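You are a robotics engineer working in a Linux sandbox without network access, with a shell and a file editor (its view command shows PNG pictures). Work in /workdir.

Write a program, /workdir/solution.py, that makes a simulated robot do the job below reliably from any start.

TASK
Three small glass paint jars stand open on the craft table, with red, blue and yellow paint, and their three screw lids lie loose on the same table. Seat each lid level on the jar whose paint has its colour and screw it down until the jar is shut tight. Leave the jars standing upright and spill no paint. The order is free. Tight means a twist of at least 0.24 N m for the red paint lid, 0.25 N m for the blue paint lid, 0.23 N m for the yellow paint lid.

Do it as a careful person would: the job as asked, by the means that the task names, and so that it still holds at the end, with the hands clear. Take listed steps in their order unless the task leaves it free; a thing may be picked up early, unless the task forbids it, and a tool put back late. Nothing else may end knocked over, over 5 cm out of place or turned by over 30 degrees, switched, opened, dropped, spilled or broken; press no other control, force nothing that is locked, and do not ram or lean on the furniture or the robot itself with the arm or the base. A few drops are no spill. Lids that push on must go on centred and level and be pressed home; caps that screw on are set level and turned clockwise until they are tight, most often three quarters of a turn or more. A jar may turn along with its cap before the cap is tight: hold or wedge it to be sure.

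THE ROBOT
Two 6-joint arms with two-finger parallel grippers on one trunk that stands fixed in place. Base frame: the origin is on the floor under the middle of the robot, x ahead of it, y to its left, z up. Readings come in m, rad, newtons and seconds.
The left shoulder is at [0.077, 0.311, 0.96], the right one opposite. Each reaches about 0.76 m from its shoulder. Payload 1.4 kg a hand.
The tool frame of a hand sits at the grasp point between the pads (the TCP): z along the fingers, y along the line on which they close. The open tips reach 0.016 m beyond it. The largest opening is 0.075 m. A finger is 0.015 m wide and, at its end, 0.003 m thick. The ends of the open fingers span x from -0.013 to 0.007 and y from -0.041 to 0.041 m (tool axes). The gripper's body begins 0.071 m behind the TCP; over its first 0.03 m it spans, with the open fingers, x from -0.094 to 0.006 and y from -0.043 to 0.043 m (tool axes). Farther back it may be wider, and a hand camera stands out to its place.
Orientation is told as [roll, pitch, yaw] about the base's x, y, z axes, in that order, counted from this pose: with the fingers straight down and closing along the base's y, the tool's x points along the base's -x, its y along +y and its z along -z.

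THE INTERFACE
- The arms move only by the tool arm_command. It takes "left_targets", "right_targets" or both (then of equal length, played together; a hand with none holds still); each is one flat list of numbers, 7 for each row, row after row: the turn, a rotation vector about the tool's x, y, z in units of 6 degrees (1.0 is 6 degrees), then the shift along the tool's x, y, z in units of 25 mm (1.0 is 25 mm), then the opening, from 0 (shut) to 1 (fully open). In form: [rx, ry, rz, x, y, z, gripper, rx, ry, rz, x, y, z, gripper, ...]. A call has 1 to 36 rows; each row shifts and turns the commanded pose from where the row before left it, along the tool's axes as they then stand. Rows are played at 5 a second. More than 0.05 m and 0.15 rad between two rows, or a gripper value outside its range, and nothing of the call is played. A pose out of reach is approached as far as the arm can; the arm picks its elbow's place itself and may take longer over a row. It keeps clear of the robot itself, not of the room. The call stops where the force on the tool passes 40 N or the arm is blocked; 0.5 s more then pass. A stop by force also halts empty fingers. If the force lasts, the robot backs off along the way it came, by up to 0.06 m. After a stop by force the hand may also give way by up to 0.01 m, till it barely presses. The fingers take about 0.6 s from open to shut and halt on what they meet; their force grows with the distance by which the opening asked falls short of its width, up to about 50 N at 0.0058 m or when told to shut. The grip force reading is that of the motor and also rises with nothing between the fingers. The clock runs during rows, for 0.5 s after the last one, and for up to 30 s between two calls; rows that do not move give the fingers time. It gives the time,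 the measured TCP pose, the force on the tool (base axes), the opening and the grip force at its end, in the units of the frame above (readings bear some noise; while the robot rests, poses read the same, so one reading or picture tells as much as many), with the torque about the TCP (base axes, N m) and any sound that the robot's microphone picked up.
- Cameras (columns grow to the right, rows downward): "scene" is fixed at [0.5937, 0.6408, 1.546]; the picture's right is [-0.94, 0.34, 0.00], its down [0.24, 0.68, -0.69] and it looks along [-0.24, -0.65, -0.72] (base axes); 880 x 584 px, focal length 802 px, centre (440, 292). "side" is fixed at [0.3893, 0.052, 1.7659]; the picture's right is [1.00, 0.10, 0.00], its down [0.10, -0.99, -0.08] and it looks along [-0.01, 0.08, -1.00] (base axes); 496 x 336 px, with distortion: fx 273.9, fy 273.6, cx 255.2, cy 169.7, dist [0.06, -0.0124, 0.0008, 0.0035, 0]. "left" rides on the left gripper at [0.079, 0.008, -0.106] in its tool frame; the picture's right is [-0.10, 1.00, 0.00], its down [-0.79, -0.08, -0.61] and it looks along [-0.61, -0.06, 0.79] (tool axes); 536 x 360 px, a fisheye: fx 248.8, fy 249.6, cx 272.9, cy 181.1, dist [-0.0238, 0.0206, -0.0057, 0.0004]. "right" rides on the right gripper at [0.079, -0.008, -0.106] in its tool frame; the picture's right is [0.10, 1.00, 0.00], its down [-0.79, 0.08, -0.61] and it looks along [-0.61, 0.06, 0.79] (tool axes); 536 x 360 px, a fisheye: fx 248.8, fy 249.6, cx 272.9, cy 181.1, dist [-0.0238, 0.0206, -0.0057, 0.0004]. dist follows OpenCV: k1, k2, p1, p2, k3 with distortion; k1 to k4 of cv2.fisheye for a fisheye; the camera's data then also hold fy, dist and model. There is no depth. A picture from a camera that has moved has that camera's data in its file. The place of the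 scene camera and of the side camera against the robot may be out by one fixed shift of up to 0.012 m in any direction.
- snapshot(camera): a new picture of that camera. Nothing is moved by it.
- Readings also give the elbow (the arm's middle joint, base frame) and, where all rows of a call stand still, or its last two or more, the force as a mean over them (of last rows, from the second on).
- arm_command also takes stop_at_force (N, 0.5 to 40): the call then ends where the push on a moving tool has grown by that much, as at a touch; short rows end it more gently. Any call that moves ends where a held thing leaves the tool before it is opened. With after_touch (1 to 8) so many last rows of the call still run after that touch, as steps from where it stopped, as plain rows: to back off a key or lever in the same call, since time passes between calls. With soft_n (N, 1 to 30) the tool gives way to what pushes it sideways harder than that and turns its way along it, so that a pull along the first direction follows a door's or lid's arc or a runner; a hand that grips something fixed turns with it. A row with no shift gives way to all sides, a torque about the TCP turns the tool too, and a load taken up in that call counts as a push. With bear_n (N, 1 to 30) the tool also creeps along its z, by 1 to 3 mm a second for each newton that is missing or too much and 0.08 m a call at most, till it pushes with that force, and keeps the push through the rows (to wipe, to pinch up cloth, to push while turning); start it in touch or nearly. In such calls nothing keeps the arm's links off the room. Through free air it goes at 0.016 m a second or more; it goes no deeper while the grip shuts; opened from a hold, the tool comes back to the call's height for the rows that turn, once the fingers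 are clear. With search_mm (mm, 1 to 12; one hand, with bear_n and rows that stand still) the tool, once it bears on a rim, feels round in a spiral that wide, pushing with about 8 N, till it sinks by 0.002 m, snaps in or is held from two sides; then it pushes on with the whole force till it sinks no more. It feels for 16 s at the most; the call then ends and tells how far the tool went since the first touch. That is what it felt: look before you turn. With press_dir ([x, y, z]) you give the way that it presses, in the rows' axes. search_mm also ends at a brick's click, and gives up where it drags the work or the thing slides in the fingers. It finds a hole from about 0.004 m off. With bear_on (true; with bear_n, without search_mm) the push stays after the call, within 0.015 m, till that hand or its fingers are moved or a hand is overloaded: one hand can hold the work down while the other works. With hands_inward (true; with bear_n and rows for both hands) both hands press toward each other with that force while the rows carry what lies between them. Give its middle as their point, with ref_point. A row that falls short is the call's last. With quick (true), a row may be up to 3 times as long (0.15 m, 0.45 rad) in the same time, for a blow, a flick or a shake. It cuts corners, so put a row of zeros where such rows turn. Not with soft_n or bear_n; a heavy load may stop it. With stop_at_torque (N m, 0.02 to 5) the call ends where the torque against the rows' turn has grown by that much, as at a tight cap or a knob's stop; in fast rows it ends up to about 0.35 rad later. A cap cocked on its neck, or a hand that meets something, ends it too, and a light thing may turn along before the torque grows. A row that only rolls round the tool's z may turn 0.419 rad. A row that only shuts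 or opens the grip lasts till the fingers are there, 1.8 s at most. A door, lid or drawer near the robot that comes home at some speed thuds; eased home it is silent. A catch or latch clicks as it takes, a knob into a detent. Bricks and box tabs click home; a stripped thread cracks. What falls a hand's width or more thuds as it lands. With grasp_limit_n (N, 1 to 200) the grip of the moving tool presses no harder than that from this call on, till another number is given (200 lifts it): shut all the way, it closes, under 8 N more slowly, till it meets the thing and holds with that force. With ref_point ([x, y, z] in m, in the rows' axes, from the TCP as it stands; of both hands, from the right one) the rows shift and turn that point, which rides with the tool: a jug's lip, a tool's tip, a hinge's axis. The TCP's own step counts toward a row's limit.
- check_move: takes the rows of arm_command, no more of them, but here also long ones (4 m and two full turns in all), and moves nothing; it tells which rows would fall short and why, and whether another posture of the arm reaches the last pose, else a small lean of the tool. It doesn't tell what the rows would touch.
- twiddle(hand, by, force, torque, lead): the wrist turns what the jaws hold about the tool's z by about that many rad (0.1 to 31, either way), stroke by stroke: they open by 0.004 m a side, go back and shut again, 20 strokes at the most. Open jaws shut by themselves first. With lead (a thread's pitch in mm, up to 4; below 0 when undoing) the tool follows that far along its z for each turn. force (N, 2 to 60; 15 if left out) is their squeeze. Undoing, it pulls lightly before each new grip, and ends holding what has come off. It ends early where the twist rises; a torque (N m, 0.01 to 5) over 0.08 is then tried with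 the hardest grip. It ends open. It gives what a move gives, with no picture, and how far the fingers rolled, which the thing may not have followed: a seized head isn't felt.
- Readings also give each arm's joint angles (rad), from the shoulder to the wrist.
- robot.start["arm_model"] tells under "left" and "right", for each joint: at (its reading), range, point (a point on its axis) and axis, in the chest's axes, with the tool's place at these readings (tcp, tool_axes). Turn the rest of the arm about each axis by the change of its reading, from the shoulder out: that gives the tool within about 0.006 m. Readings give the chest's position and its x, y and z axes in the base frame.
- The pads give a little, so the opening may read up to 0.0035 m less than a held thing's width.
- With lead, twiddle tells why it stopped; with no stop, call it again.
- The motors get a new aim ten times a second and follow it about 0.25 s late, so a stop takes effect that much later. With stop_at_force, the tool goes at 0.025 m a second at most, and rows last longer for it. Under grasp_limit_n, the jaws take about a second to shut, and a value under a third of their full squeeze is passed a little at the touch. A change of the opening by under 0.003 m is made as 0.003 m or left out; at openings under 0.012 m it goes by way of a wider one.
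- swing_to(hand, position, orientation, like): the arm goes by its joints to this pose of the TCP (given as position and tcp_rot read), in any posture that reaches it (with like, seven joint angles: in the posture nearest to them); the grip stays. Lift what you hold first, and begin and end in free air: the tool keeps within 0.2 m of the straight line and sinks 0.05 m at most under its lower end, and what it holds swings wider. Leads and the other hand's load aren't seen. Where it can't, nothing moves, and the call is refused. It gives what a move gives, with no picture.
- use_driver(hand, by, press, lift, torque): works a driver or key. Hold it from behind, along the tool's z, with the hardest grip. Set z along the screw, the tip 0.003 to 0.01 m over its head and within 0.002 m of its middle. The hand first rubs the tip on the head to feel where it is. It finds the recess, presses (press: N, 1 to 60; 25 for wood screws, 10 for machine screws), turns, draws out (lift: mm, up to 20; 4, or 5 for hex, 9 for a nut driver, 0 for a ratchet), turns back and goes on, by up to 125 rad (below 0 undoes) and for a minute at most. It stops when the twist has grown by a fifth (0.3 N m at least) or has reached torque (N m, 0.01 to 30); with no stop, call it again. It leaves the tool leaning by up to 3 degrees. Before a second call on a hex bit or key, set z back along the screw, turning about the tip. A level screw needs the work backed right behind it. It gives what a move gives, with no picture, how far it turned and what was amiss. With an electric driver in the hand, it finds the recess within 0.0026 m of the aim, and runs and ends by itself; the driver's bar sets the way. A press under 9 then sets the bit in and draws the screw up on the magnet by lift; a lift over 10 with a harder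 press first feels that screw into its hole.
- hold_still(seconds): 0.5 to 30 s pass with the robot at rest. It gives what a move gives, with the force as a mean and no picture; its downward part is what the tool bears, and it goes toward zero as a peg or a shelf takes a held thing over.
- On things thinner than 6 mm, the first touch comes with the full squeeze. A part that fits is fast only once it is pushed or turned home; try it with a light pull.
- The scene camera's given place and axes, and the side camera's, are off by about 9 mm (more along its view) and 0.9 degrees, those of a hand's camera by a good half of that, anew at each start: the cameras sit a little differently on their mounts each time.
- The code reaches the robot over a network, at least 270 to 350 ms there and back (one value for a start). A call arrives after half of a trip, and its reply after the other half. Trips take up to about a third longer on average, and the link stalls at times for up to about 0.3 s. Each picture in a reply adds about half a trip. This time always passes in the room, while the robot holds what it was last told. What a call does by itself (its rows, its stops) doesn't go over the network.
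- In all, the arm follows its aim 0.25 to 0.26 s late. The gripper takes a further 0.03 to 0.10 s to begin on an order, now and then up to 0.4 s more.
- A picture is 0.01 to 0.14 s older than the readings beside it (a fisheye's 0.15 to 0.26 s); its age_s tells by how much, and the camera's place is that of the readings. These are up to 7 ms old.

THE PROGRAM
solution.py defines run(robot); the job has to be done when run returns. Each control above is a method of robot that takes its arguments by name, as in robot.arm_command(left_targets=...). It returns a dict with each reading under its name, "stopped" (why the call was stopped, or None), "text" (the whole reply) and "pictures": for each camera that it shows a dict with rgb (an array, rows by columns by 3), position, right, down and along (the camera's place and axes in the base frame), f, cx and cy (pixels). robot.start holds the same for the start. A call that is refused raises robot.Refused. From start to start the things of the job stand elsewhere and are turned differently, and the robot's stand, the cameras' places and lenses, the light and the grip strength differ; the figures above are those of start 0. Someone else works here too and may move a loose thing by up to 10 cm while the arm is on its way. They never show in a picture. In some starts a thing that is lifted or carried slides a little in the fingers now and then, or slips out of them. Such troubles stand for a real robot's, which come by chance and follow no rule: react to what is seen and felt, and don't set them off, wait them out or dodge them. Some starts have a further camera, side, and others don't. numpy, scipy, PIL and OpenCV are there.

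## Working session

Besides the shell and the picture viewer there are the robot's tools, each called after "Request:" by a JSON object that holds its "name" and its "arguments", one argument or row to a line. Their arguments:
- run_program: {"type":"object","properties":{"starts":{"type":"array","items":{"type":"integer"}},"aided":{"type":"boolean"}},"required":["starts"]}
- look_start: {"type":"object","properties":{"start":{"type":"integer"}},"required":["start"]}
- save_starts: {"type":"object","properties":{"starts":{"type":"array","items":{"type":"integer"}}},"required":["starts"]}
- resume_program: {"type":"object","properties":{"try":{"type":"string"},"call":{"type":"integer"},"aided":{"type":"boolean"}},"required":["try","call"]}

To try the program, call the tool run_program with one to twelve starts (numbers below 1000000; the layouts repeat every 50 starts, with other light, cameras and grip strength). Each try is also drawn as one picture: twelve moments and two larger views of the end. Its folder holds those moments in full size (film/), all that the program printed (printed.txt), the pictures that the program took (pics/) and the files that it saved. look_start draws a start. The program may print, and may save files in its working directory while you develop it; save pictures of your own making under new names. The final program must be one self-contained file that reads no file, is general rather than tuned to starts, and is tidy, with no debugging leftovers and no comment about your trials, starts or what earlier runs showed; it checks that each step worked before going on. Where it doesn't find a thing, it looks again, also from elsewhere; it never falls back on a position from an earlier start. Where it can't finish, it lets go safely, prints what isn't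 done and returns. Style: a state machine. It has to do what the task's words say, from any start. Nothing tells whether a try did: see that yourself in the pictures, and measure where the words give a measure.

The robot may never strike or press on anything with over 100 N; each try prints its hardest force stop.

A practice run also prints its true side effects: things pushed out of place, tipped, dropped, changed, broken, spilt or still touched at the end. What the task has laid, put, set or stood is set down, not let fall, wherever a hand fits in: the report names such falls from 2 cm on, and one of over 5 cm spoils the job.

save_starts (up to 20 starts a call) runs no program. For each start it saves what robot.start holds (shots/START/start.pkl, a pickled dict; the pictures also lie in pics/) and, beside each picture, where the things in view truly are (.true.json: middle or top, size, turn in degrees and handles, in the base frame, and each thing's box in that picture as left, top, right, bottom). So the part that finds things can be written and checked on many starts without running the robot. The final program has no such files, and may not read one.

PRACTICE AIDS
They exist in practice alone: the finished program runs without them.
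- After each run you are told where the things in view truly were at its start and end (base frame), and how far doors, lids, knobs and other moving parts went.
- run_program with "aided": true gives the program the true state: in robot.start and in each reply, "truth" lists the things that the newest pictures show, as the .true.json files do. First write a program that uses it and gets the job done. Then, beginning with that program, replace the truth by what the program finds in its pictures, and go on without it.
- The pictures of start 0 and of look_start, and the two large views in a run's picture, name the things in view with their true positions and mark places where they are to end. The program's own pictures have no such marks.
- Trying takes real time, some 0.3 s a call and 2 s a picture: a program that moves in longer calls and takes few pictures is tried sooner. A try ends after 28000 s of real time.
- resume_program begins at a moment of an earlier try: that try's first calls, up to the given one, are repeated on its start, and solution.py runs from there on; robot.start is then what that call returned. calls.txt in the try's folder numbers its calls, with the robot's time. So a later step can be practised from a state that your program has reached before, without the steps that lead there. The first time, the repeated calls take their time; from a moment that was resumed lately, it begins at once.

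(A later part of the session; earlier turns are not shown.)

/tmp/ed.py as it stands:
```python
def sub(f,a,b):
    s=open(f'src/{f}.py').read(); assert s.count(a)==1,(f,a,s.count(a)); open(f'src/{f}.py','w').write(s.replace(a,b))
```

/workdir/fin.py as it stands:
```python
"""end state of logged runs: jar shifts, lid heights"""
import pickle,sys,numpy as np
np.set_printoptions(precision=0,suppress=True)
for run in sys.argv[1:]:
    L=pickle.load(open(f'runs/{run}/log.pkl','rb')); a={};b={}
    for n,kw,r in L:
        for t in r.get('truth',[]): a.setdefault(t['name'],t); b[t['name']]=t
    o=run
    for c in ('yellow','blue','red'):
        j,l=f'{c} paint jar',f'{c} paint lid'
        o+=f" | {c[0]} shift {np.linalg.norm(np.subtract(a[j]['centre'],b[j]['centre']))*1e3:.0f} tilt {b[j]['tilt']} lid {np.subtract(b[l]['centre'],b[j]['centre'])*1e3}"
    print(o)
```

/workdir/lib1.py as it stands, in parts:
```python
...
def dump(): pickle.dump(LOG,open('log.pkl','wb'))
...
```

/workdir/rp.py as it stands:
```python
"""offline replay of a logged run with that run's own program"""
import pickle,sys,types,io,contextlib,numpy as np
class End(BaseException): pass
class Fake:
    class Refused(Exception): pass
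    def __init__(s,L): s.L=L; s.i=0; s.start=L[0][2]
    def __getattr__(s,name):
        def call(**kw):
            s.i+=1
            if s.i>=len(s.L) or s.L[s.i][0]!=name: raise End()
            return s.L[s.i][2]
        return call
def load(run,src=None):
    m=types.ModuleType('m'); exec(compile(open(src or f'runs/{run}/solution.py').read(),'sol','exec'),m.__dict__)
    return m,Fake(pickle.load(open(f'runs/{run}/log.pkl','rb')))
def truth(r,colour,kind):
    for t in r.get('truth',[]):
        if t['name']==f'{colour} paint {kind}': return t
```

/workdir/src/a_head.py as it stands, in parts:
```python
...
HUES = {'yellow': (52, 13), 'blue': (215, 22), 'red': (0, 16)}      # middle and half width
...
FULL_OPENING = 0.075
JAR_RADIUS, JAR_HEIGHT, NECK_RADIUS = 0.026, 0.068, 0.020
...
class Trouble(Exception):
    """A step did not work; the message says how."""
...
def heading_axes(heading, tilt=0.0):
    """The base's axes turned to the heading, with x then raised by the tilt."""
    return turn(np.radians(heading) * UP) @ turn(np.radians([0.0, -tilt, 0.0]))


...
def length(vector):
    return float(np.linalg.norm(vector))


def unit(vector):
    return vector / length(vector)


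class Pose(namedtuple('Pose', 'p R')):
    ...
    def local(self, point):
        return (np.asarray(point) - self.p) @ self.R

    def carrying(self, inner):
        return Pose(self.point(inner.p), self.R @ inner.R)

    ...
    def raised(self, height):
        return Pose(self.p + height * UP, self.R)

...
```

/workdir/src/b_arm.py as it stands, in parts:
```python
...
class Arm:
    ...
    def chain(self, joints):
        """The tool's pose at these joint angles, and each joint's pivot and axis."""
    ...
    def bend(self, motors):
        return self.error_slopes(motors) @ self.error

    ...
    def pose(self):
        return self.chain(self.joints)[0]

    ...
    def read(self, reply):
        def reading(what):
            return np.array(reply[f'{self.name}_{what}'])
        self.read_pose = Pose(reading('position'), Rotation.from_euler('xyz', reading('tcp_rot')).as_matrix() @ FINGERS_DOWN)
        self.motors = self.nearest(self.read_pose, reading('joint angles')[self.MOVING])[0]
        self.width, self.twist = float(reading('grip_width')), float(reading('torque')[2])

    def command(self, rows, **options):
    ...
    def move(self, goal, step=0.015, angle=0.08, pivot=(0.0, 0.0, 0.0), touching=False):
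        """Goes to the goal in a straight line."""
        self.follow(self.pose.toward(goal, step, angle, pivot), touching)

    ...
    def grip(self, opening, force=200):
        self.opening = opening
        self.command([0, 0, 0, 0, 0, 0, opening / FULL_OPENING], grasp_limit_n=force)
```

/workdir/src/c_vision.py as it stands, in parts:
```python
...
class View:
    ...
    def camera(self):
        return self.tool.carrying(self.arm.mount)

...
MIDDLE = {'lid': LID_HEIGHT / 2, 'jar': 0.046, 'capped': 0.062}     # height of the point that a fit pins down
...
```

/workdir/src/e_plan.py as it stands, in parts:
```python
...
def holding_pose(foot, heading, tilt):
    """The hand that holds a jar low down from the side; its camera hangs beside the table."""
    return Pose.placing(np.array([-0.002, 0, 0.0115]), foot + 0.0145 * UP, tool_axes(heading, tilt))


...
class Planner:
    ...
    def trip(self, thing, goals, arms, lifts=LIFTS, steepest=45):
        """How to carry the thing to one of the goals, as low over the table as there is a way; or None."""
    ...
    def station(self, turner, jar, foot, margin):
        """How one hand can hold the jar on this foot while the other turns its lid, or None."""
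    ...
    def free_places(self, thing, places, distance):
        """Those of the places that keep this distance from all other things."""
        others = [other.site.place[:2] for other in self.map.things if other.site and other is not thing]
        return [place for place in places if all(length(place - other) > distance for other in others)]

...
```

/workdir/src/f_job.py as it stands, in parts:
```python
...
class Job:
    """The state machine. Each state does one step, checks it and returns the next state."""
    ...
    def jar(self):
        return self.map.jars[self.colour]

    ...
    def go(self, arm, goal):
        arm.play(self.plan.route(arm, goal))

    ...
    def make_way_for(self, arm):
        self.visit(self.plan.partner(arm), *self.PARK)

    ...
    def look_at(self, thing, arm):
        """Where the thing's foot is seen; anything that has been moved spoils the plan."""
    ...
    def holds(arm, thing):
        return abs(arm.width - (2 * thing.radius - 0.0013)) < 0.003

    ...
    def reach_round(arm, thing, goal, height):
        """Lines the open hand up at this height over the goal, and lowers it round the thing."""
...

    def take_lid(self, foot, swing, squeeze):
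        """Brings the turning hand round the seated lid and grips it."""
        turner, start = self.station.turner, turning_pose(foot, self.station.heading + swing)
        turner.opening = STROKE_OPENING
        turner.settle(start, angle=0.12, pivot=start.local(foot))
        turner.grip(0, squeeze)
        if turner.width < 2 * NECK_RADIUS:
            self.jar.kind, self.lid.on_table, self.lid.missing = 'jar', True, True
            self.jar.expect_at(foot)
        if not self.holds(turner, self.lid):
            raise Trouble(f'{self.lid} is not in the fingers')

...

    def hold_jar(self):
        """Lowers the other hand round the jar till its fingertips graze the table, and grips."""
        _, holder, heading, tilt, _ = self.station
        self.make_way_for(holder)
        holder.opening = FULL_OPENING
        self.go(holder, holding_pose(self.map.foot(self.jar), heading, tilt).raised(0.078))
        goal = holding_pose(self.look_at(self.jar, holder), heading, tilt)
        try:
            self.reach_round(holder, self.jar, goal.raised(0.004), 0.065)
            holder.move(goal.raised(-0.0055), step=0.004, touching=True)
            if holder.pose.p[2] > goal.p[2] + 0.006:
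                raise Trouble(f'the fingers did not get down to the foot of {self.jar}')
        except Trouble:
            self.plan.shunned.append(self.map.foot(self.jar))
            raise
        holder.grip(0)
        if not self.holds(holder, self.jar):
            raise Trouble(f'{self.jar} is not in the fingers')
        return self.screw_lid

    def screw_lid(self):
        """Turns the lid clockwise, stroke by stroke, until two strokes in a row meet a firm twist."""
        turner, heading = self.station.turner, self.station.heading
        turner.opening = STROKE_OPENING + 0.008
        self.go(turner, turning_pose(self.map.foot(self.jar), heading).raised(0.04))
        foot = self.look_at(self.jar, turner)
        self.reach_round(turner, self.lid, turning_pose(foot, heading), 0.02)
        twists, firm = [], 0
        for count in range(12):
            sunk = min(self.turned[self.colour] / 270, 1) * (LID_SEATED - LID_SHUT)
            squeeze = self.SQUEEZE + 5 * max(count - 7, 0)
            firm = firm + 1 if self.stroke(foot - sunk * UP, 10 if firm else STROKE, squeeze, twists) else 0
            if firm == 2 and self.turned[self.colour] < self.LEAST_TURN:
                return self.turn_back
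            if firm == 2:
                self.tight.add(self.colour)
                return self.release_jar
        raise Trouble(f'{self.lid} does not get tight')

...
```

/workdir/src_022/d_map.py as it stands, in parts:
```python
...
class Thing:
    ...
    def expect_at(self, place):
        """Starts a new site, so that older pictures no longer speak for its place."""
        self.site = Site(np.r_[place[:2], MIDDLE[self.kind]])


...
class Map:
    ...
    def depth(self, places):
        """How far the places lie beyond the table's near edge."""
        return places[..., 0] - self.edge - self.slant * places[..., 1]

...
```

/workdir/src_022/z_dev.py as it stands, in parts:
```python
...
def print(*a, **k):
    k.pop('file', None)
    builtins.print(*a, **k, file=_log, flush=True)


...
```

```bash
cd /workdir && cat > q15.py <<'E'
"""true depth of the jar in the holder's fingers, from a truth-based calibration"""
from rp import *
import builtins
from scipy.optimize import least_squares
np.set_printoptions(precision=1,suppress=True,linewidth=200)
out=[]
for run in sys.argv[2:]:
    m,f=load(run); job=m.Job(f); m.print=lambda *a,**k:None
    idx={}; holds=[]; looks=[]
    pic=job.picture
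    def picture(arm):
        v=pic(arm); idx[v]=f.i; return v
    job.picture=picture
    oh=job.screw_lid
    def screw_lid():
        st=job.station; v=job.map.views[-1]
        holds.append((st,st.holder.motors.copy(),v,v.sightings[job.jar][1],job.colour,job.map.foot(job.jar),job.jar.seen,st.holder.width,f.i,v.camera)); return oh()
    job.screw_lid=screw_lid
    kinds={}
    take=job.map.take_in
    def take_in(view):
        take(view); kinds[view]={t:t.kind for t in view.sightings}
    job.map.take_in=take_in
    try: job.run()
    except End: pass
    for a in job.arms:
        obs=[]
        for v in job.map.views:
            if v.arm is not a: continue
            for t,(site,g) in v.sightings.items():
                k=kinds.get(v,{}).get(t,'lid' if t.kind=='lid' else 'jar')
                tr=truth(f.L[idx[v]][2],t.colour,'lid' if k=='lid' else 'jar')
                if tr: obs.append((v,np.r_[tr['centre'][:2],0.76+m.MIDDLE[k]],g))
        def res(e):
            cams={v:a.chain(v.motors+v.slopes@e)[0].carrying(a.mount) for v in {o[0] for o in obs}}
            return np.concatenate([np.cross(m.unit(g.point),cams[v].local(p))*1e3 for v,p,g in obs]+[(e-a.USUAL_ERROR)/a.ERROR_SPREAD*0.5])
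        fit=least_squares(res,a.error,loss='soft_l1',x_scale=0.01); a.error=fit.x
    for st,mot,v,g,c,foot,seen,w,i,cam in holds:
        a=st.holder; tr=truth(f.L[idx[v]][2],c,'jar'); P=np.r_[tr['centre'][:2],0.76]
        tool=a.chain(mot+a.bend(mot))[0]; loc=tool.local(P+0.0145*m.UP)*1e3
        true=v.camera.local(P+0.062*m.UP)
        row=(run,a.name[0],c[0],st.tilt,loc,w*1e3,m.length(true)*1e3,m.length(g.point)*1e3,m.length(seen+0.062*m.UP-cam.p)*1e3,g.misfit,np.sqrt(m.unit(g.point)@g.spread@m.unit(g.point))*1e3)
        out.append(row); builtins.print(*row[:5],'w %.1f dist true %.1f size %.1f map %.1f m%.2f sd %.1f'%row[5:],flush=True)
pickle.dump(out,open(sys.argv[1],'wb'))
E
(python3 q15.py /tmp/h1.pkl $(ls runs | grep ^023) > /tmp/h1.txt 2>&1 & python3 q15.py /tmp/h2.pkl $(ls runs | grep ^024) > /tmp/h2.txt 2>&1; wait; cat /tmp/h1.txt /tmp/h2.txt)
```

```text
023_start13 l y 78 [2.4 6.1 4.1] w 51.2 dist true 133.5 size 136.4 map 141.5 m0.18 sd 0.3
023_start13 r b 74 [-5.2 -0.3 15.5] w 50.2 dist true 142.1 size 150.9 map 137.9 m0.14 sd 0.5
023_start13 r r 78 [ 0.9  0.4 12.3] w 51.5 dist true 144.4 size 145.5 map 143.5 m0.15 sd 0.4
023_start15 l y 82 [-7.5  5.  15. ] w 50.1 dist true 135.9 size 136.9 map 132.5 m0.11 sd 0.3
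023_start15 r b 82 [-5.5  2.2  2. ] w 50.1 dist true 117.3 size 122.8 map 123.2 m0.12 sd 0.3
023_start15 r r 82 [0.8 2.8 3.6] w 50.4 dist true 112.6 size 118.8 map 118.2 m0.15 sd 0.3
023_start16 l y 69 [-5.5 -3.8 11.9] w 51.2 dist true 143.3 size 138.4 map 141.4 m0.19 sd 0.1
023_start16 r b 71 [ 2.6 -8.3  8.2] w 50.4 dist true 130.6 size 135.8 map 136.5 m0.14 sd 0.4
023_start16 r r 71 [ 2.5 -9.7  7.7] w 51.2 dist true 128.9 size 132.4 map 135.3 m0.20 sd 0.1
023_start22 l y 71 [-6.3  1.1  7.8] w 50.2 dist true 132.8 size 134.3 map 133.9 m0.15 sd 0.0
023_start22 r b 71 [-4.5  0.2 12.1] w 51.1 dist true 140.5 size 141.7 map 137.5 m0.15 sd 0.2
023_start22 r r 71 [-5.1  1.  12.7] w 51.2 dist true 142.8 size 142.8 map 139.0 m0.13 sd 0.3
023_start23 l y 82 [-7.2  4.1 17.4] w 50.7 dist true 132.7 size 130.4 map 127.0 m0.15 sd 0.3
023_start23 r b 82 [-2.2  3.7  7. ] w 50.7 dist true 133.7 size 133.4 map 134.5 m0.12 sd 0.3
023_start23 r r 82 [-7.3  1.7  5.6] w 50.7 dist true 127.4 size 130.1 map 131.3 m0.10 sd 0.3
023_start24 l y 82 [-2.9  1.9 10.4] w 50.6 dist true 137.2 size 138.2 map 138.5 m0.11 sd 0.4
023_start24 r b 78 [-3.5  2.8  8. ] w 50.6 dist true 127.7 size 126.9 map 127.6 m0.15 sd 0.3
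023_start24 r r 78 [-3.5  1.8 10.3] w 51.0 dist true 129.7 size 131.2 map 129.5 m0.15 sd 0.3
023_start25 l y 78 [-8.2  3.7 10.5] w 51.2 dist true 124.0 size 119.2 map 124.4 m0.17 sd 0.2
023_start25 l b 78 [-1.3  3.4  8.9] w 50.5 dist true 125.1 size 127.9 map 128.7 m0.14 sd 0.3
023_start25 r r 78 [-5.2 -3.4  8.6] w 51.3 dist true 128.7 size 123.7 map 130.9 m0.13 sd 0.3
023_start26 l y 82 [-6.  -0.2 11.6] w 50.7 dist true 132.1 size 139.8 map 131.3 m0.12 sd 0.4
023_start26 r b 82 [-2.4  2.   8.6] w 50.7 dist true 138.5 size 147.9 map 139.3 m0.11 sd 0.4
023_start26 r r 82 [-4.   5.4 10.8] w 50.3 dist true 140.3 size 149.7 map 140.2 m0.12 sd 0.5
023_start27 l y 82 [-5.9 -0.8  9. ] w 51.1 dist true 141.8 size 145.4 map 140.7 m0.15 sd 0.4
023_start27 l b 78 [-5.1 -3.6 12.6] w 50.4 dist true 138.1 size 139.7 map 135.4 m0.15 sd 0.4
023_start27 r r 78 [-5.1  1.2  8. ] w 51.1 dist true 140.6 size 140.9 map 142.4 m0.13 sd 0.4
023_start28 l y 74 [-7.1  3.5  8.6] w 51.0 dist true 133.9 size 131.8 map 134.9 m0.18 sd 0.2
023_start28 r b 82 [-3.5 -1.   9.5] w 51.0 dist true 122.9 size 124.4 map 124.3 m0.12 sd 0.3
023_start28 r r 82 [-6.1  0.9  9.5] w 51.2 dist true 126.1 size 129.2 map 127.5 m0.15 sd 0.3
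023_start29 l y 71 [5.1 3.7 8.6] w 51.3 dist true 132.0 size 133.0 map 137.6 m0.16 sd 0.1
023_start29 r b 69 [-3.2  2.7 15.8] w 51.0 dist true 145.2 size 139.0 map 138.5 m0.22 sd 0.1
023_start29 r r 69 [-3.   0.8 14.9] w 50.4 dist true 145.0 size 137.6 map 139.4 m0.18 sd 0.1
023_start6 l y 71 [-3.4 -1.1  8.2] w 50.0 dist true 142.0 size 144.3 map 143.6 m0.15 sd 0.3
023_start6 r b 69 [-5.  -0.9  6.5] w 50.8 dist true 132.8 size 132.1 map 134.0 m0.14 sd 0.1
023_start6 r r 71 [-4.5  0.3 10.9] w 50.4 dist true 135.8 size 136.0 map 136.1 m0.16 sd 0.2
024_start31 l y 78 [-4.6 -2.3 11.2] w 50.9 dist true 134.4 size 133.8 map 133.4 m0.17 sd 0.3
024_start31 r b 78 [-5.6  0.8  9.7] w 51.3 dist true 142.3 size 141.7 map 141.1 m0.17 sd 0.4
024_start31 r r 78 [-4.7  1.4  8.8] w 50.5 dist true 142.5 size 140.1 map 142.6 m0.14 sd 0.4
024_start32 l y 71 [-4.8 -4.6 13.1] w 50.2 dist true 147.9 size 145.5 map 144.9 m0.17 sd 0.2
024_start32 l b 74 [-3.6 -2.5 11.1] w 50.8 dist true 145.7 size 148.1 map 144.4 m0.15 sd 0.4
024_start32 r r 71 [-2.9  1.4  7.4] w 50.8 dist true 130.1 size 130.4 map 131.9 m0.16 sd 0.1
024_start33 l y 78 [-6.6  0.3 10.4] w 50.0 dist true 132.6 size 146.4 map 133.1 m0.12 sd 0.4
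024_start33 r b 78 [-6.3 -1.1 10.3] w 50.4 dist true 125.2 size 128.6 map 125.2 m0.14 sd 0.2
024_start33 r r 78 [-7.   1.1  8.4] w 50.8 dist true 127.0 size 130.5 map 127.6 m0.13 sd 0.2
024_start34 l y 78 [-2.8  4.6 11.3] w 49.8 dist true 123.1 size 131.8 map 124.1 m0.15 sd 0.3
024_start34 r b 78 [-5.7 -0.   8.7] w 50.0 dist true 134.8 size 135.2 map 135.9 m0.12 sd 0.3
024_start34 r r 78 [-4.9  1.1  7.2] w 50.0 dist true 135.0 size 136.5 map 137.1 m0.15 sd 0.3
024_start35 l y 82 [ 1.  -3.  14.5] w 50.4 dist true 132.4 size 133.9 map 128.8 m0.11 sd 0.3
024_start35 l b 82 [-4.6 -3.1 12. ] w 50.7 dist true 129.7 size 127.6 map 126.4 m0.12 sd 0.3
024_start35 r r 78 [-7.  -0.4 10. ] w 50.7 dist true 137.1 size 135.4 map 136.4 m0.12 sd 0.4
024_start36 l y 82 [-5.2 -0.9 11.9] w 50.5 dist true 126.4 size 129.0 map 125.7 m0.12 sd 0.3
024_start36 l b 82 [-4.9  2.1  8. ] w 51.3 dist true 125.2 size 122.9 map 127.5 m0.13 sd 0.3
024_start36 r r 82 [-5.7 -0.9 11.1] w 50.5 dist true 128.3 size 124.9 map 126.2 m0.12 sd 0.3
024_start37 l y 78 [-5.1  0.6  7.5] w 50.6 dist true 130.1 size 128.7 map 132.2 m0.15 sd 0.3
024_start37 l b 78 [-6.8  0.6  7.8] w 50.6 dist true 133.1 size 132.1 map 135.2 m0.13 sd 0.3
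024_start37 r r 82 [-3.3  1.1  9.4] w 51.3 dist true 132.3 size 132.7 map 133.1 m0.15 sd 0.3
024_start38 l y 78 [-6.2  3.2 13. ] w 50.0 dist true 127.0 size 127.6 map 124.8 m0.15 sd 0.3
024_start38 r b 78 [-4.8  1.2  6. ] w 50.8 dist true 127.2 size 131.7 map 130.4 m0.11 sd 0.3
024_start38 r r 78 [-4.9  0.7  7.8] w 51.1 dist true 129.5 size 132.1 map 132.7 m0.13 sd 0.3
024_start39 l y 82 [-8.8 -0.4 20.2] w 49.2 dist true 145.6 size 149.7 map 138.8 m0.10 sd 0.5
024_start39 r b 78 [-11.3 -12.3  12.7] w 50.0 dist true 136.7 size 136.3 map 134.6 m0.17 sd 0.4
024_start39 r r 82 [ -3.8 -10.5  14.8] w 50.7 dist true 137.1 size 139.1 map 136.3 m0.12 sd 0.4
024_start51 l y 71 [-2.8  2.5  3.8] w 50.5 dist true 126.0 size 129.2 map 131.9 m0.19 sd 0.1
024_start51 l b 71 [-1.9  0.3  4.9] w 51.1 dist true 125.9 size 126.7 map 130.0 m0.21 sd 0.1
024_start51 r r 71 [-7.1  1.3 14.7] w 50.9 dist true 141.9 size 133.6 map 137.0 m0.19 sd 0.1
024_start52 l y 71 [-1.5  1.3  7.8] w 50.7 dist true 131.3 size 133.5 map 134.9 m0.16 sd 0.2
024_start52 r b 71 [-4.8 -0.2  8. ] w 50.0 dist true 134.3 size 136.1 map 135.4 m0.16 sd 0.1
024_start52 r r 71 [-3.2  1.2  5.7] w 50.0 dist true 136.7 size 138.9 map 138.6 m0.15 sd 0.1
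024_start54 l y 71 [-3.7 -3.3  6.6] w 51.2 dist true 126.5 size 129.3 map 129.9 m0.18 sd 0.1
024_start54 r b 71 [-6.9  0.6 12.9] w 50.8 dist true 138.7 size 137.5 map 135.7 m0.20 sd 0.1
024_start54 r r 71 [-4.5 -1.4 12.3] w 50.8 dist true 136.7 size 135.9 map 134.9 m0.19 sd 0.1
```

```bash
cd /workdir && cat > /tmp/p4.py <<'E'
exec(open('/tmp/ed.py').read())
s=open('src/f_job.py').read()
a=s.index('    def hold_jar(self):'); b=s.index('    def screw_lid(self):')
s=s[:a]+'''    def hold_jar(self):
        """Grips the jar from the side with the other hand, and farther in if only the fingertips have it."""
        _, holder, heading, tilt, _ = self.station
        self.make_way_for(holder)
        holder.opening = FULL_OPENING
        self.go(holder, holding_pose(self.map.foot(self.jar), heading, tilt).raised(0.078))
        foot = self.look_at(self.jar, holder)
        try:
            self.grip_jar(foot, 0.065)
            if holder.width < 2 * JAR_RADIUS - 0.0026:
                holder.grip(FULL_OPENING)
                self.grip_jar(foot + 0.009 * heading_axes(heading)[:, 0], 0)
            if not self.holds(holder, self.jar):
                raise Trouble(f'{self.jar} is not in the fingers')
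        except Trouble:
            self.plan.shunned.append(self.map.foot(self.jar))
            raise
        return self.screw_lid

'''+s[b:]
open('src/f_job.py','w').write(s)
sub('f_job','''    def take_lid(self, foot, swing, squeeze):''','''    def grip_jar(self, foot, height):
        """Lowers the holding hand from this height till its fingertips graze the table, and grips."""
        holder, goal = self.station.holder, holding_pose(foot, self.station.heading, self.station.tilt)
        self.reach_round(holder, self.jar, goal.raised(0.004), height)
        holder.move(goal.raised(-0.0055), step=0.004, touching=True)
        if holder.pose.p[2] > goal.p[2] + 0.006:
            raise Trouble(f'the fingers did not get down to the foot of {self.jar}')
        holder.grip(0)

    def take_lid(self, foot, swing, squeeze):''')
E
python3 /tmp/p4.py && cat > src/z_fault.py <<'E'


# ======================================================================== fault injection (development only)
_plain_job = Job


class Job(_plain_job):
    """Injects emulated troubles; which ones follows from the start's readings."""
    def __init__(self, robot):
        super().__init__(robot)
        self.rng = np.random.default_rng(int(abs(robot.start['left_position'][1] * 1e4) + abs(robot.start['right_position'][0] * 1e7)))
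        self.faults = {c: list(self.rng.choice(FAULTS, FAULT_COUNT, replace=False)) for c in HUES}
        print('FAULTS', {c: [str(x) for x in f] for c, f in self.faults.items()})

    def due(self, name):
        if name in self.faults.get(self.colour, ()):
            self.faults[self.colour].remove(name)
            print('FAULT', name, self.colour)
            return True

    def displace(self, thing, low, high):
        for _ in range(200):
            a = self.rng.uniform(0, 2 * np.pi)
            place = thing.site.place[:2] + self.rng.uniform(low, high) * np.array([np.cos(a), np.sin(a)])
            if self.plan.free_places(thing, [place], 0.06) and 0.035 < self.map.depth(place) < 0.26:
                print('   believed', thing, (place - thing.site.place[:2]) * 1e3)
                return thing.expect_at(place)

    def drop(self, arm):
        arm.command([0, 0, 0, 0, 0, 0, (arm.width + 0.008) / FULL_OPENING])
        if arm.held.kind == 'lid' and arm.pose.p[2] < self.map.top + 0.05:
            arm.command([0, 0, 0, 0, 0, -0.5, (arm.width) / FULL_OPENING])
            arm.command([0, 0, 0, 0, 0, 0, 0])
            arm.command([0, 0, 0, 0, 0, 0.4, 0])
        else:
            arm.command([0, 0, 0, 0, 0, 0, 0])

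    def bring_jar(self):
        if self.due('jar_moved'):
            self.displace(self.jar, 0.02, 0.1)
        return super().bring_jar()

    def fetch_lid(self):
        if self.due('lid_moved'):
            self.displace(self.lid, 0.02, 0.1)
        elif self.due('jar_moved_seat'):
            self.displace(self.jar, 0.02, 0.06)
        return super().fetch_lid()

    def return_jar(self):
        if self.due('jar_moved_back'):
            self.displace(self.jar, 0.02, 0.1)
        return super().return_jar()

    def hold_jar(self):
        if self.due('jar_moved_hold'):
            self.displace(self.jar, 0.015, 0.04)
        return super().hold_jar()

    def seat_lid(self):
        arm = self.trip.grasp.arm
        if self.due('lid_drop_low'):
            self.drop(arm)
        elif self.due('lid_slide'):
            self.in_hand.p[2] -= 0.004
            self.in_hand.p[0] += 0.007
        return super().seat_lid()

    def check_lid(self, arm):
        super().check_lid(arm)
        if self.due('lid_drop_high'):
            self.drop(arm)
        elif self.due('seat_aside'):
            self.in_hand.p[1] += self.rng.choice([-0.007, 0.007])
        elif self.due('seat_far'):
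            self.in_hand.p[0] += 0.010
        elif self.due('seat_high'):
            self.in_hand.p[2] += 0.007

    def grip_jar(self, foot, height):
        if height and self.due('hold_short'):
            foot = foot - 0.011 * heading_axes(self.station.heading)[:, 0]
        return super().grip_jar(foot, height)

    def screw_lid(self):
        self.LEAST_TURN = 400 if self.due('binds') else 180
        return super().screw_lid()
E
cat > build.sh <<'E'
#!/bin/bash
cd /workdir
cat src/a_head.py src/b_arm.py src/c_vision.py src/d_map.py src/e_plan.py src/f_job.py > solution.py
if [ "$1" = fault ]; then echo -e "\nFAULTS, FAULT_COUNT = '$2'.split(), $3" >> solution.py; cat src/z_fault.py >> solution.py; fi
[ -n "$1" ] && cat src/z_dev.py >> solution.py
python3 -c "import ast;ast.parse(open('solution.py').read())" && wc -l solution.py
E
./build.sh fault "jar_moved lid_moved jar_moved_seat jar_moved_back jar_moved_hold lid_drop_low lid_slide hold_short" 2
```

```text
1668 solution.py
```

Request:
{"name": "run_program", "arguments": {
  "starts": [39,0,2,9,11,18,22,31],
  "aided": true
}}

```text
start 39: the program ran to its end; ended at 829 s after 446 calls; force stops 0; side effects: none; picture: runs/027_start39/film.png
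truly, at the start (base frame, m): red paint jar middle [0.603, 0.167, 0.794], turned 179.0 degrees; blue paint jar middle [0.602, -0.124, 0.794], turned -94.0 degrees; yellow paint jar middle [0.522, -0.107, 0.794], turned 65.0 degrees; blue paint lid middle [0.51, 0.02, 0.767], turned -90.0 degrees; yellow paint lid middle [0.56, -0.21, 0.767], turned -90.0 degrees; red paint lid middle [0.52, 0.17, 0.767], turned -90.0 degrees
truly, at the end (base frame, m): red paint jar middle [0.589, 0.172, 0.794], turned 179.0 degrees; blue paint jar middle [0.608, -0.114, 0.794], turned -176.0 degrees; yellow paint jar middle [0.508, -0.107, 0.794], turned 73.0 degrees; yellow paint lid middle [0.508, -0.107, 0.824], turned 126.0 degrees
truly, parts that move: stapler top turns from -9 (shut) to -140 (open) degrees: -8.9 at the start, -8.9 to -8.9 on the way, -8.9 at the end
tight 3 troubles {'yellow': 1, 'blue': 3, 'red': 2}

start 0: the program ran to its end; ended at 809 s after 421 calls; force stops 0; side effects: none; picture: runs/027_start0/film.png
truly, at the start (base frame, m): red paint jar middle [0.559, 0.23, 0.794], turned -33.0 degrees; blue paint jar middle [0.539, -0.087, 0.794], turned -106.0 degrees; yellow paint jar middle [0.403, -0.156, 0.794], turned -85.0 degrees; blue paint lid middle [0.46, 0.02, 0.767], turned -90.0 degrees; yellow paint lid middle [0.51, -0.21, 0.767], turned -90.0 degrees; red paint lid middle [0.47, 0.17, 0.767], turned -90.0 degrees
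truly, at the end (base frame, m): red paint jar middle [0.558, 0.232, 0.794], turned -33.0 degrees; blue paint jar middle [0.543, -0.083, 0.794], turned -107.0 degrees; yellow paint jar middle [0.404, -0.159, 0.794], turned -86.0 degrees; yellow paint lid middle [0.404, -0.159, 0.824], turned 56.0 degrees; red paint lid middle [0.558, 0.232, 0.824], turned 39.0 degrees
truly, parts that move: stapler top turns from -9 (shut) to -140 (open) degrees: -8.9 at the start, -8.9 to -8.9 on the way, -8.9 at the end
tight 3 troubles {'yellow': 2, 'blue': 2, 'red': 1}

start 2: the program ran to its end; ended at 858 s after 457 calls; force stops 0; side effects: none; picture: runs/027_start2/film.png
truly, at the start (base frame, m): red paint jar middle [0.515, 0.202, 0.794], turned 137.0 degrees; blue paint jar middle [0.474, 0.033, 0.794], turned 91.0 degrees; yellow paint jar middle [0.407, -0.115, 0.794], turned -173.0 degrees; yellow paint lid middle [0.46, -0.21, 0.767], turned -90.0 degrees; blue paint lid middle [0.41, 0.02, 0.767], turned -90.0 degrees; red paint lid middle [0.42, 0.17, 0.767], turned -90.0 degrees; small paper ring middle [0.691, -0.067, 0.781], its own corners [[0.697, -0.095, 0.762], [0.684, -0.093, 0.76], [0.689, -0.039, 0.76], [0.702, -0.04, 0.762]], 34% lying open
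truly, at the end (base frame, m): red paint jar middle [0.512, 0.205, 0.794], turned 129.0 degrees; blue paint jar middle [0.465, 0.035, 0.794], turned 95.0 degrees; yellow paint jar middle [0.41, -0.114, 0.794], turned -162.0 degrees; red paint lid middle [0.512, 0.205, 0.824], turned 21.0 degrees; yellow paint lid middle [0.41, -0.114, 0.824], turned 17.0 degrees; paper beak middle [0.585, -0.465, 0.761], its own corners [[0.574, -0.451, 0.761], [0.581, -0.482, 0.761], [0.596, -0.479, 0.761], [0.589, -0.448, 0.761]], 100% lying open; paper tail middle [0.59, -0.55, 0.761], its own corners [[0.581, -0.521, 0.761], [0.577, -0.569, 0.762], [0.583, -0.572, 0.762], [0.618, -0.538, 0.761]], 100% lying open
truly, parts that move: stapler top turns from -9 (shut) to -140 (open) degrees: -8.9 at the start, -8.9 to -8.9 on the way, -8.9 at the end; staple magazine turns from -7 (shut) to 2 (open) degrees: -6.6 at the start, -6.6 to -6.6 on the way, -6.6 at the end
tight 3 troubles {'yellow': 3, 'blue': 2, 'red': 2}

start 9: the program ran to its end; ended at 850 s after 471 calls; force stops 0; side effects: none; picture: runs/027_start9/film.png
truly, at the start (base frame, m): red paint jar middle [0.42, 0.085, 0.794], turned -92.0 degrees; blue paint jar middle [0.528, 0.038, 0.794], turned 86.0 degrees; yellow paint jar middle [0.539, -0.128, 0.794], turned 159.0 degrees; blue paint lid middle [0.46, 0.02, 0.767], turned -90.0 degrees; yellow paint lid middle [0.51, -0.21, 0.767], turned -90.0 degrees; red paint lid middle [0.47, 0.17, 0.767], turned -90.0 degrees
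truly, at the end (base frame, m): red paint jar middle [0.422, 0.083, 0.794], turned -93.0 degrees; blue paint jar middle [0.534, 0.04, 0.794], turned 94.0 degrees; yellow paint jar middle [0.541, -0.133, 0.794], turned 154.0 degrees; red paint lid middle [0.422, 0.083, 0.824], turned 20.0 degrees; yellow paint lid middle [0.541, -0.133, 0.824], turned 7.0 degrees
truly, parts that move: pupil of eye two turns from 0 (shut) to 360 (open) degrees: 0 at the start, 0 to 0 on the way, 0 at the end; stapler top turns from -9 (shut) to -140 (open) degrees: -8.9 at the start, -8.9 to -8.9 on the way, -8.9 at the end; staple magazine turns from -7 (shut) to 2 (open) degrees: -6.6 at the start, -6.6 to -6.6 on the way, -6.6 at the end
tight 3 troubles {'yellow': 1, 'blue': 1, 'red': 4}

start 11: the program ran to its end; ended at 781 s after 416 calls; force stops 0; side effects: none; picture: runs/027_start11/film.png
truly, at the start (base frame, m): red paint jar middle [0.523, 0.099, 0.794], turned 135.0 degrees; blue paint jar middle [0.606, -0.013, 0.794], turned 26.0 degrees; yellow paint jar middle [0.483, -0.199, 0.794], turned -10.0 degrees; blue paint lid middle [0.51, 0.02, 0.767], turned -90.0 degrees; yellow paint lid middle [0.56, -0.21, 0.767], turned -90.0 degrees; red paint lid middle [0.52, 0.17, 0.767], turned -90.0 degrees
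truly, at the end (base frame, m): red paint jar middle [0.514, 0.109, 0.794], turned 126.0 degrees; blue paint jar middle [0.598, -0.014, 0.794], turned 42.0 degrees; yellow paint jar middle [0.485, -0.205, 0.794], turned -14.0 degrees; yellow paint lid middle [0.485, -0.205, 0.824], turned 1.0 degrees; red paint lid middle [0.514, 0.109, 0.824], turned -8.0 degrees
truly, parts that move: stapler top turns from -9 (shut) to -140 (open) degrees: -8.9 at the start, -8.9 to -8.9 on the way, -8.9 at the end; staple magazine turns from -7 (shut) to 2 (open) degrees: -6.6 at the start, -6.6 to -6.6 on the way, -6.6 at the end
tight 3 troubles {'yellow': 2, 'blue': 1, 'red': 1}

start 18: the program ran to its end; ended at 796 s after 436 calls; force stops 0; side effects: none; picture: runs/027_start18/film.png
truly, at the start (base frame, m): red paint jar middle [0.569, 0.03, 0.794], turned 21.0 degrees; blue paint jar middle [0.433, -0.124, 0.794], turned 144.0 degrees; yellow paint jar middle [0.352, -0.02, 0.794], turned -4.0 degrees; blue paint lid middle [0.46, -0.03, 0.767], turned -90.0 degrees; yellow paint lid middle [0.51, -0.26, 0.767], turned -90.0 degrees; red paint lid middle [0.47, 0.12, 0.767], turned -90.0 degrees
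truly, at the end (base frame, m): red paint jar middle [0.562, 0.03, 0.794], turned 21.0 degrees; blue paint jar middle [0.435, -0.123, 0.794], turned 143.0 degrees; yellow paint jar middle [0.358, -0.02, 0.794], turned -8.0 degrees; blue paint lid middle [0.435, -0.123, 0.824], turned -20.0 degrees
truly, parts that move: pupil of eye two turns from 0 (shut) to 360 (open) degrees: 0 at the start, 0 to 0 on the way, 0 at the end
tight 3 troubles {'yellow': 3, 'blue': 2, 'red': 1}

start 22: the program ran to its end; ended at 817 s after 446 calls; force stops 0; side effects: none; picture: runs/027_start22/film.png
truly, at the start (base frame, m): red paint jar middle [0.455, 0.14, 0.794], turned -87.0 degrees; blue paint jar middle [0.514, 0.044, 0.794], turned -143.0 degrees; yellow paint jar middle [0.333, -0.017, 0.794], turned -4.0 degrees; red paint lid middle [0.42, 0.22, 0.767], turned -90.0 degrees; blue paint lid middle [0.41, 0.07, 0.767], turned -90.0 degrees; yellow paint lid middle [0.46, -0.16, 0.767], turned -90.0 degrees
truly, at the end (base frame, m): red paint jar middle [0.448, 0.141, 0.794], turned -88.0 degrees; blue paint jar middle [0.5, 0.047, 0.794], turned -144.0 degrees; yellow paint jar middle [0.336, -0.018, 0.794], turned -5.0 degrees; red paint lid middle [0.448, 0.141, 0.824], turned 22.0 degrees; paper beak middle [0.585, -0.415, 0.761], its own corners [[0.574, -0.401, 0.761], [0.581, -0.432, 0.761], [0.596, -0.429, 0.761], [0.589, -0.398, 0.761]], 100% lying open; paper tail middle [0.59, -0.5, 0.761], its own corners [[0.581, -0.471, 0.761], [0.577, -0.519, 0.762], [0.583, -0.522, 0.762], [0.618, -0.488, 0.761]], 100% lying open
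truly, parts that move: stapler top turns from -9 (shut) to -140 (open) degrees: -8.9 at the start, -8.9 to -8.9 on the way, -8.9 at the end; staple magazine turns from -7 (shut) to 2 (open) degrees: -6.6 at the start, -6.6 to -6.6 on the way, -6.6 at the end
tight 3 troubles {'yellow': 1, 'blue': 1, 'red': 2}

start 31: the program ran to its end; ended at 843 s after 430 calls; force stops 0; side effects: none; picture: runs/027_start31/film.png
truly, at the start (base frame, m): red paint jar middle [0.448, 0.095, 0.794], turned 81.0 degrees; blue paint jar middle [0.525, -0.119, 0.794], turned -111.0 degrees; yellow paint jar middle [0.434, -0.063, 0.794], turned 168.0 degrees; red paint lid middle [0.47, 0.17, 0.767], turned -90.0 degrees; blue paint lid middle [0.46, 0.02, 0.767], turned -90.0 degrees; yellow paint lid middle [0.51, -0.21, 0.767], turned -90.0 degrees
truly, at the end (base frame, m): red paint jar middle [0.45, 0.097, 0.794], turned 91.0 degrees; blue paint jar middle [0.53, -0.109, 0.794], turned -97.0 degrees; yellow paint jar middle [0.436, -0.067, 0.794], turned 166.0 degrees; red paint lid middle [0.45, 0.097, 0.824], turned 1.0 degrees; yellow paint lid middle [0.436, -0.067, 0.824], turned 64.0 degrees
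truly, parts that move: stapler top turns from -9 (shut) to -140 (open) degrees: -8.9 at the start, -8.9 to -8.9 on the way, -8.9 at the end; staple magazine turns from -7 (shut) to 2 (open) degrees: -6.6 at the start, -6.6 to -6.6 on the way, -6.6 at the end
tight 3 troubles {'yellow': 2, 'blue': 2, 'red': 2}
```

```bash
cd /workdir; python3 fin.py $(ls runs | grep ^027); python3 ev.py $(ls runs | grep ^027) | grep -v "slide\|googly"; for r in runs/027*; do echo $r; grep -v "^\[\|^   \|^left\|^right\|^Done\|^troubles\|^FAULTS" $r/dev.txt | tr '\n' ';' | sed 's/FAULT /\n  /g; s/the \(yellow\|blue\|red\) //g'; echo; grep "^   #" $r/dev.txt | cut -c1-170; done
```

```text
027_start0 | y shift 3 tilt 0 lid [ 0.  0. 30.] | b shift 6 tilt 0 lid [ 0.  0. 30.] | r shift 2 tilt 0 lid [ 0.  0. 30.]
027_start11 | y shift 6 tilt 0 lid [ 0.  0. 30.] | b shift 8 tilt 0 lid [ 0.  0. 30.] | r shift 13 tilt 0 lid [ 0.  0. 30.]
027_start18 | y shift 6 tilt 0 lid [ 0.  0. 30.] | b shift 2 tilt 0 lid [ 0.  0. 30.] | r shift 7 tilt 0 lid [ 0.  0. 30.]
027_start2 | y shift 3 tilt 0 lid [ 0.  0. 30.] | b shift 9 tilt 0 lid [ 0.  0. 30.] | r shift 4 tilt 0 lid [ 0.  0. 30.]
027_start22 | y shift 3 tilt 0 lid [ 0.  0. 30.] | b shift 14 tilt 0 lid [ 0.  0. 30.] | r shift 7 tilt 0 lid [ 0.  0. 30.]
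027_start31 | y shift 4 tilt 0 lid [ 0.  0. 30.] | b shift 11 tilt 0 lid [ 0.  0. 30.] | r shift 3 tilt 0 lid [ 0.  0. 30.]
027_start39 | y shift 14 tilt 0 lid [ 0.  0. 30.] | b shift 12 tilt 0 lid [ 0.  0. 30.] | r shift 15 tilt 0 lid [ 0.  0. 30.]
027_start9 | y shift 5 tilt 0 lid [ 0.  0. 30.] | b shift 6 tilt 0 lid [ 0.  0. 30.] | r shift 3 tilt 0 lid [ 0.  0. 30.]
== 027_start0
== 027_start11
  #39-40 JUMP yellow paint jar [-12.  -4.   4.] to [ 471. -203.  798.]
  #40-41 JUMP yellow paint jar [12.  3. -4.] to [ 483. -200.  794.]
  tilt yellow paint jar max (40, 19) n1 first #40
  tilt red paint jar max (327, 11) n2 first #327
== 027_start18
== 027_start2

== 027_start22
== 027_start31
  #331-332 JUMP red paint lid [5. 4. 0.] to [378. 209. 827.]
== 027_start39
== 027_start9
runs/027_start0

  jar_moved yellow;move_jar: jar is no longer where it was;
  lid_slide yellow;seat_lid: lid has slid in the fingers;
  jar_moved_seat blue;seat_lid: jar is no longer where it was;
  jar_moved_back blue;move_jar: jar is no longer where it was;
  jar_moved_seat red;
  lid_slide red;seat_lid: jar is no longer where it was;
   #126 right hand out of reach, approached as far as the arm can: row 1 (row 1: the arm can't take that pose from this posture; short by 0.0 m and 0.105 rad)
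   #131 right hand out of reach, approached as far as the arm can: row 1 (row 1: the arm can't take that pose from this posture; short by 0.0 m and 0.087 rad)
   #397 left hand out of reach, approached as far as the arm can: row 1 (row 1: the arm can't take that pose from this posture; short by 0.0 m and 0.052 rad)
runs/027_start11

  jar_moved yellow;
  lid_drop_low yellow;seat_lid: lid is not in the fingers;fetch_lid: jar is no longer where it was;
  lid_moved blue;fetch_lid: lid is no longer where it was;
  hold_short blue;
  lid_slide red;
  jar_moved_hold red;hold_jar: jar is no longer where it was;
runs/027_start18

  jar_moved yellow;move_jar: jar is no longer where it was;
  jar_moved_hold yellow;hold_jar: jar is no longer where it was;move_jar: jar is no longer where it was;
  lid_drop_low blue;seat_lid: lid is not in the fingers;
  jar_moved_hold blue;hold_jar: jar is no longer where it was;
  jar_moved_seat red;
  lid_drop_low red;seat_lid: lid is not in the fingers;
runs/027_start2

  lid_moved yellow;fetch_lid: lid is no longer where it was;
  jar_moved_hold yellow;hold_jar: jar is no longer where it was;hold_jar: jar cannot be made out;
  jar_moved_seat blue;seat_lid: jar is no longer where it was;
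  jar_moved_back blue;move_jar: jar is no longer where it was;
  jar_moved_seat red;seat_lid: jar is no longer where it was;
  jar_moved_back red;move_jar: jar is no longer where it was;
runs/027_start22

  hold_short yellow;
  jar_moved_back yellow;move_jar: jar is no longer where it was;
  hold_short blue;
  jar_moved_back blue;move_jar: jar is no longer where it was;
  lid_moved red;fetch_lid: lid is no longer where it was;
  jar_moved_seat red;seat_lid: jar is no longer where it was;
runs/027_start31

  lid_moved yellow;fetch_lid: lid is no longer where it was;
  jar_moved_back yellow;move_jar: jar is no longer where it was;
  lid_moved blue;fetch_lid: lid is no longer where it was;
  jar_moved_seat blue;fetch_lid: jar is no longer where it was;
  jar_moved_hold red;
  hold_short red;hold_jar: jar is not in the fingers;move_jar: jar is no longer where it was;
runs/027_start39

  jar_moved yellow;move_jar: jar is no longer where it was;
  hold_short yellow;
  jar_moved_hold blue;hold_jar: jar is no longer where it was;
  hold_short blue;hold_jar: jar is not in the fingers;move_jar: jar is no longer where it was;
  jar_moved red;move_jar: jar is no longer where it was;
  jar_moved_back red;move_jar: jar is no longer where it was;
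runs/027_start9

  lid_drop_low yellow;seat_lid: lid is not in the fingers;
  hold_short yellow;
  lid_moved blue;fetch_lid: lid is no longer where it was;
  lid_slide blue;
  lid_drop_low red;seat_lid: lid is not in the fingers;fetch_lid: jar is no longer where it was;
  jar_moved_hold red;hold_jar: jar is no longer where it was;hold_jar: jar is no longer where it was;
```

```bash
cd /workdir && ls && cat build.sh && wc -l src/* && ls runs | tail -20
```

```text
an4.py
build.sh
c1.py
c10.py
c11.py
c2.py
c3.py
c4.py
c5.py
c6.py
c7.py
c8.py
c9.py
common.py
dev.txt
e1.py
e10.py
e11.py
e12.py
e2.py
e3.py
e4.py
e5.py
e6.py
e7.py
e8.py
e9.py
ev.py
fin.py
g1.py
g2.py
geo.py
kin.py
l1.py
l2.py
l3.py
lib0.py
lib1.py
lp.py
model0.py
mont.py
pics
q1.py
q10.py
q11.py
q12.py
q13.py
q14.py
q15.py
q2.py
q3.py
q4.py
q5.py
q6.py
q6b.py
q7.py
q7b.py
q8.py
q9.py
r1.py
r2.py
r3.py
r4.py
r5.py
r6.py
r7.py
rp.py
runs
s1.py
s2.py
s3.py
s4.py
shots
sm.sh
solution.py
src
src_017
src_022
srch.py
start0
t1.py
t2.py
t3.py
t4.py
v
vis0.py
#!/bin/bash
cd /workdir
cat src/a_head.py src/b_arm.py src/c_vision.py src/d_map.py src/e_plan.py src/f_job.py > solution.py
if [ "$1" = fault ]; then echo -e "\nFAULTS, FAULT_COUNT = '$2'.split(), $3" >> solution.py; cat src/z_fault.py >> solution.py; fi
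[ -n "$1" ] && cat src/z_dev.py >> solution.py
python3 -c "import ast;ast.parse(open('solution.py').read())" && wc -l solution.py
  114 src/a_head.py
  216 src/b_arm.py
  195 src/c_vision.py
  236 src/d_map.py
  246 src/e_plan.py
  469 src/f_job.py
   14 src/y_survey.py
  103 src/z_dev.py
   87 src/z_fault.py
 1680 total
026_start103
026_start105
026_start107
026_start110
026_start112
026_start114
026_start115
026_start117
026_start119
026_start121
026_start130
026_start139
027_start0
027_start11
027_start18
027_start2
027_start22
027_start31
027_start39
027_start9
```

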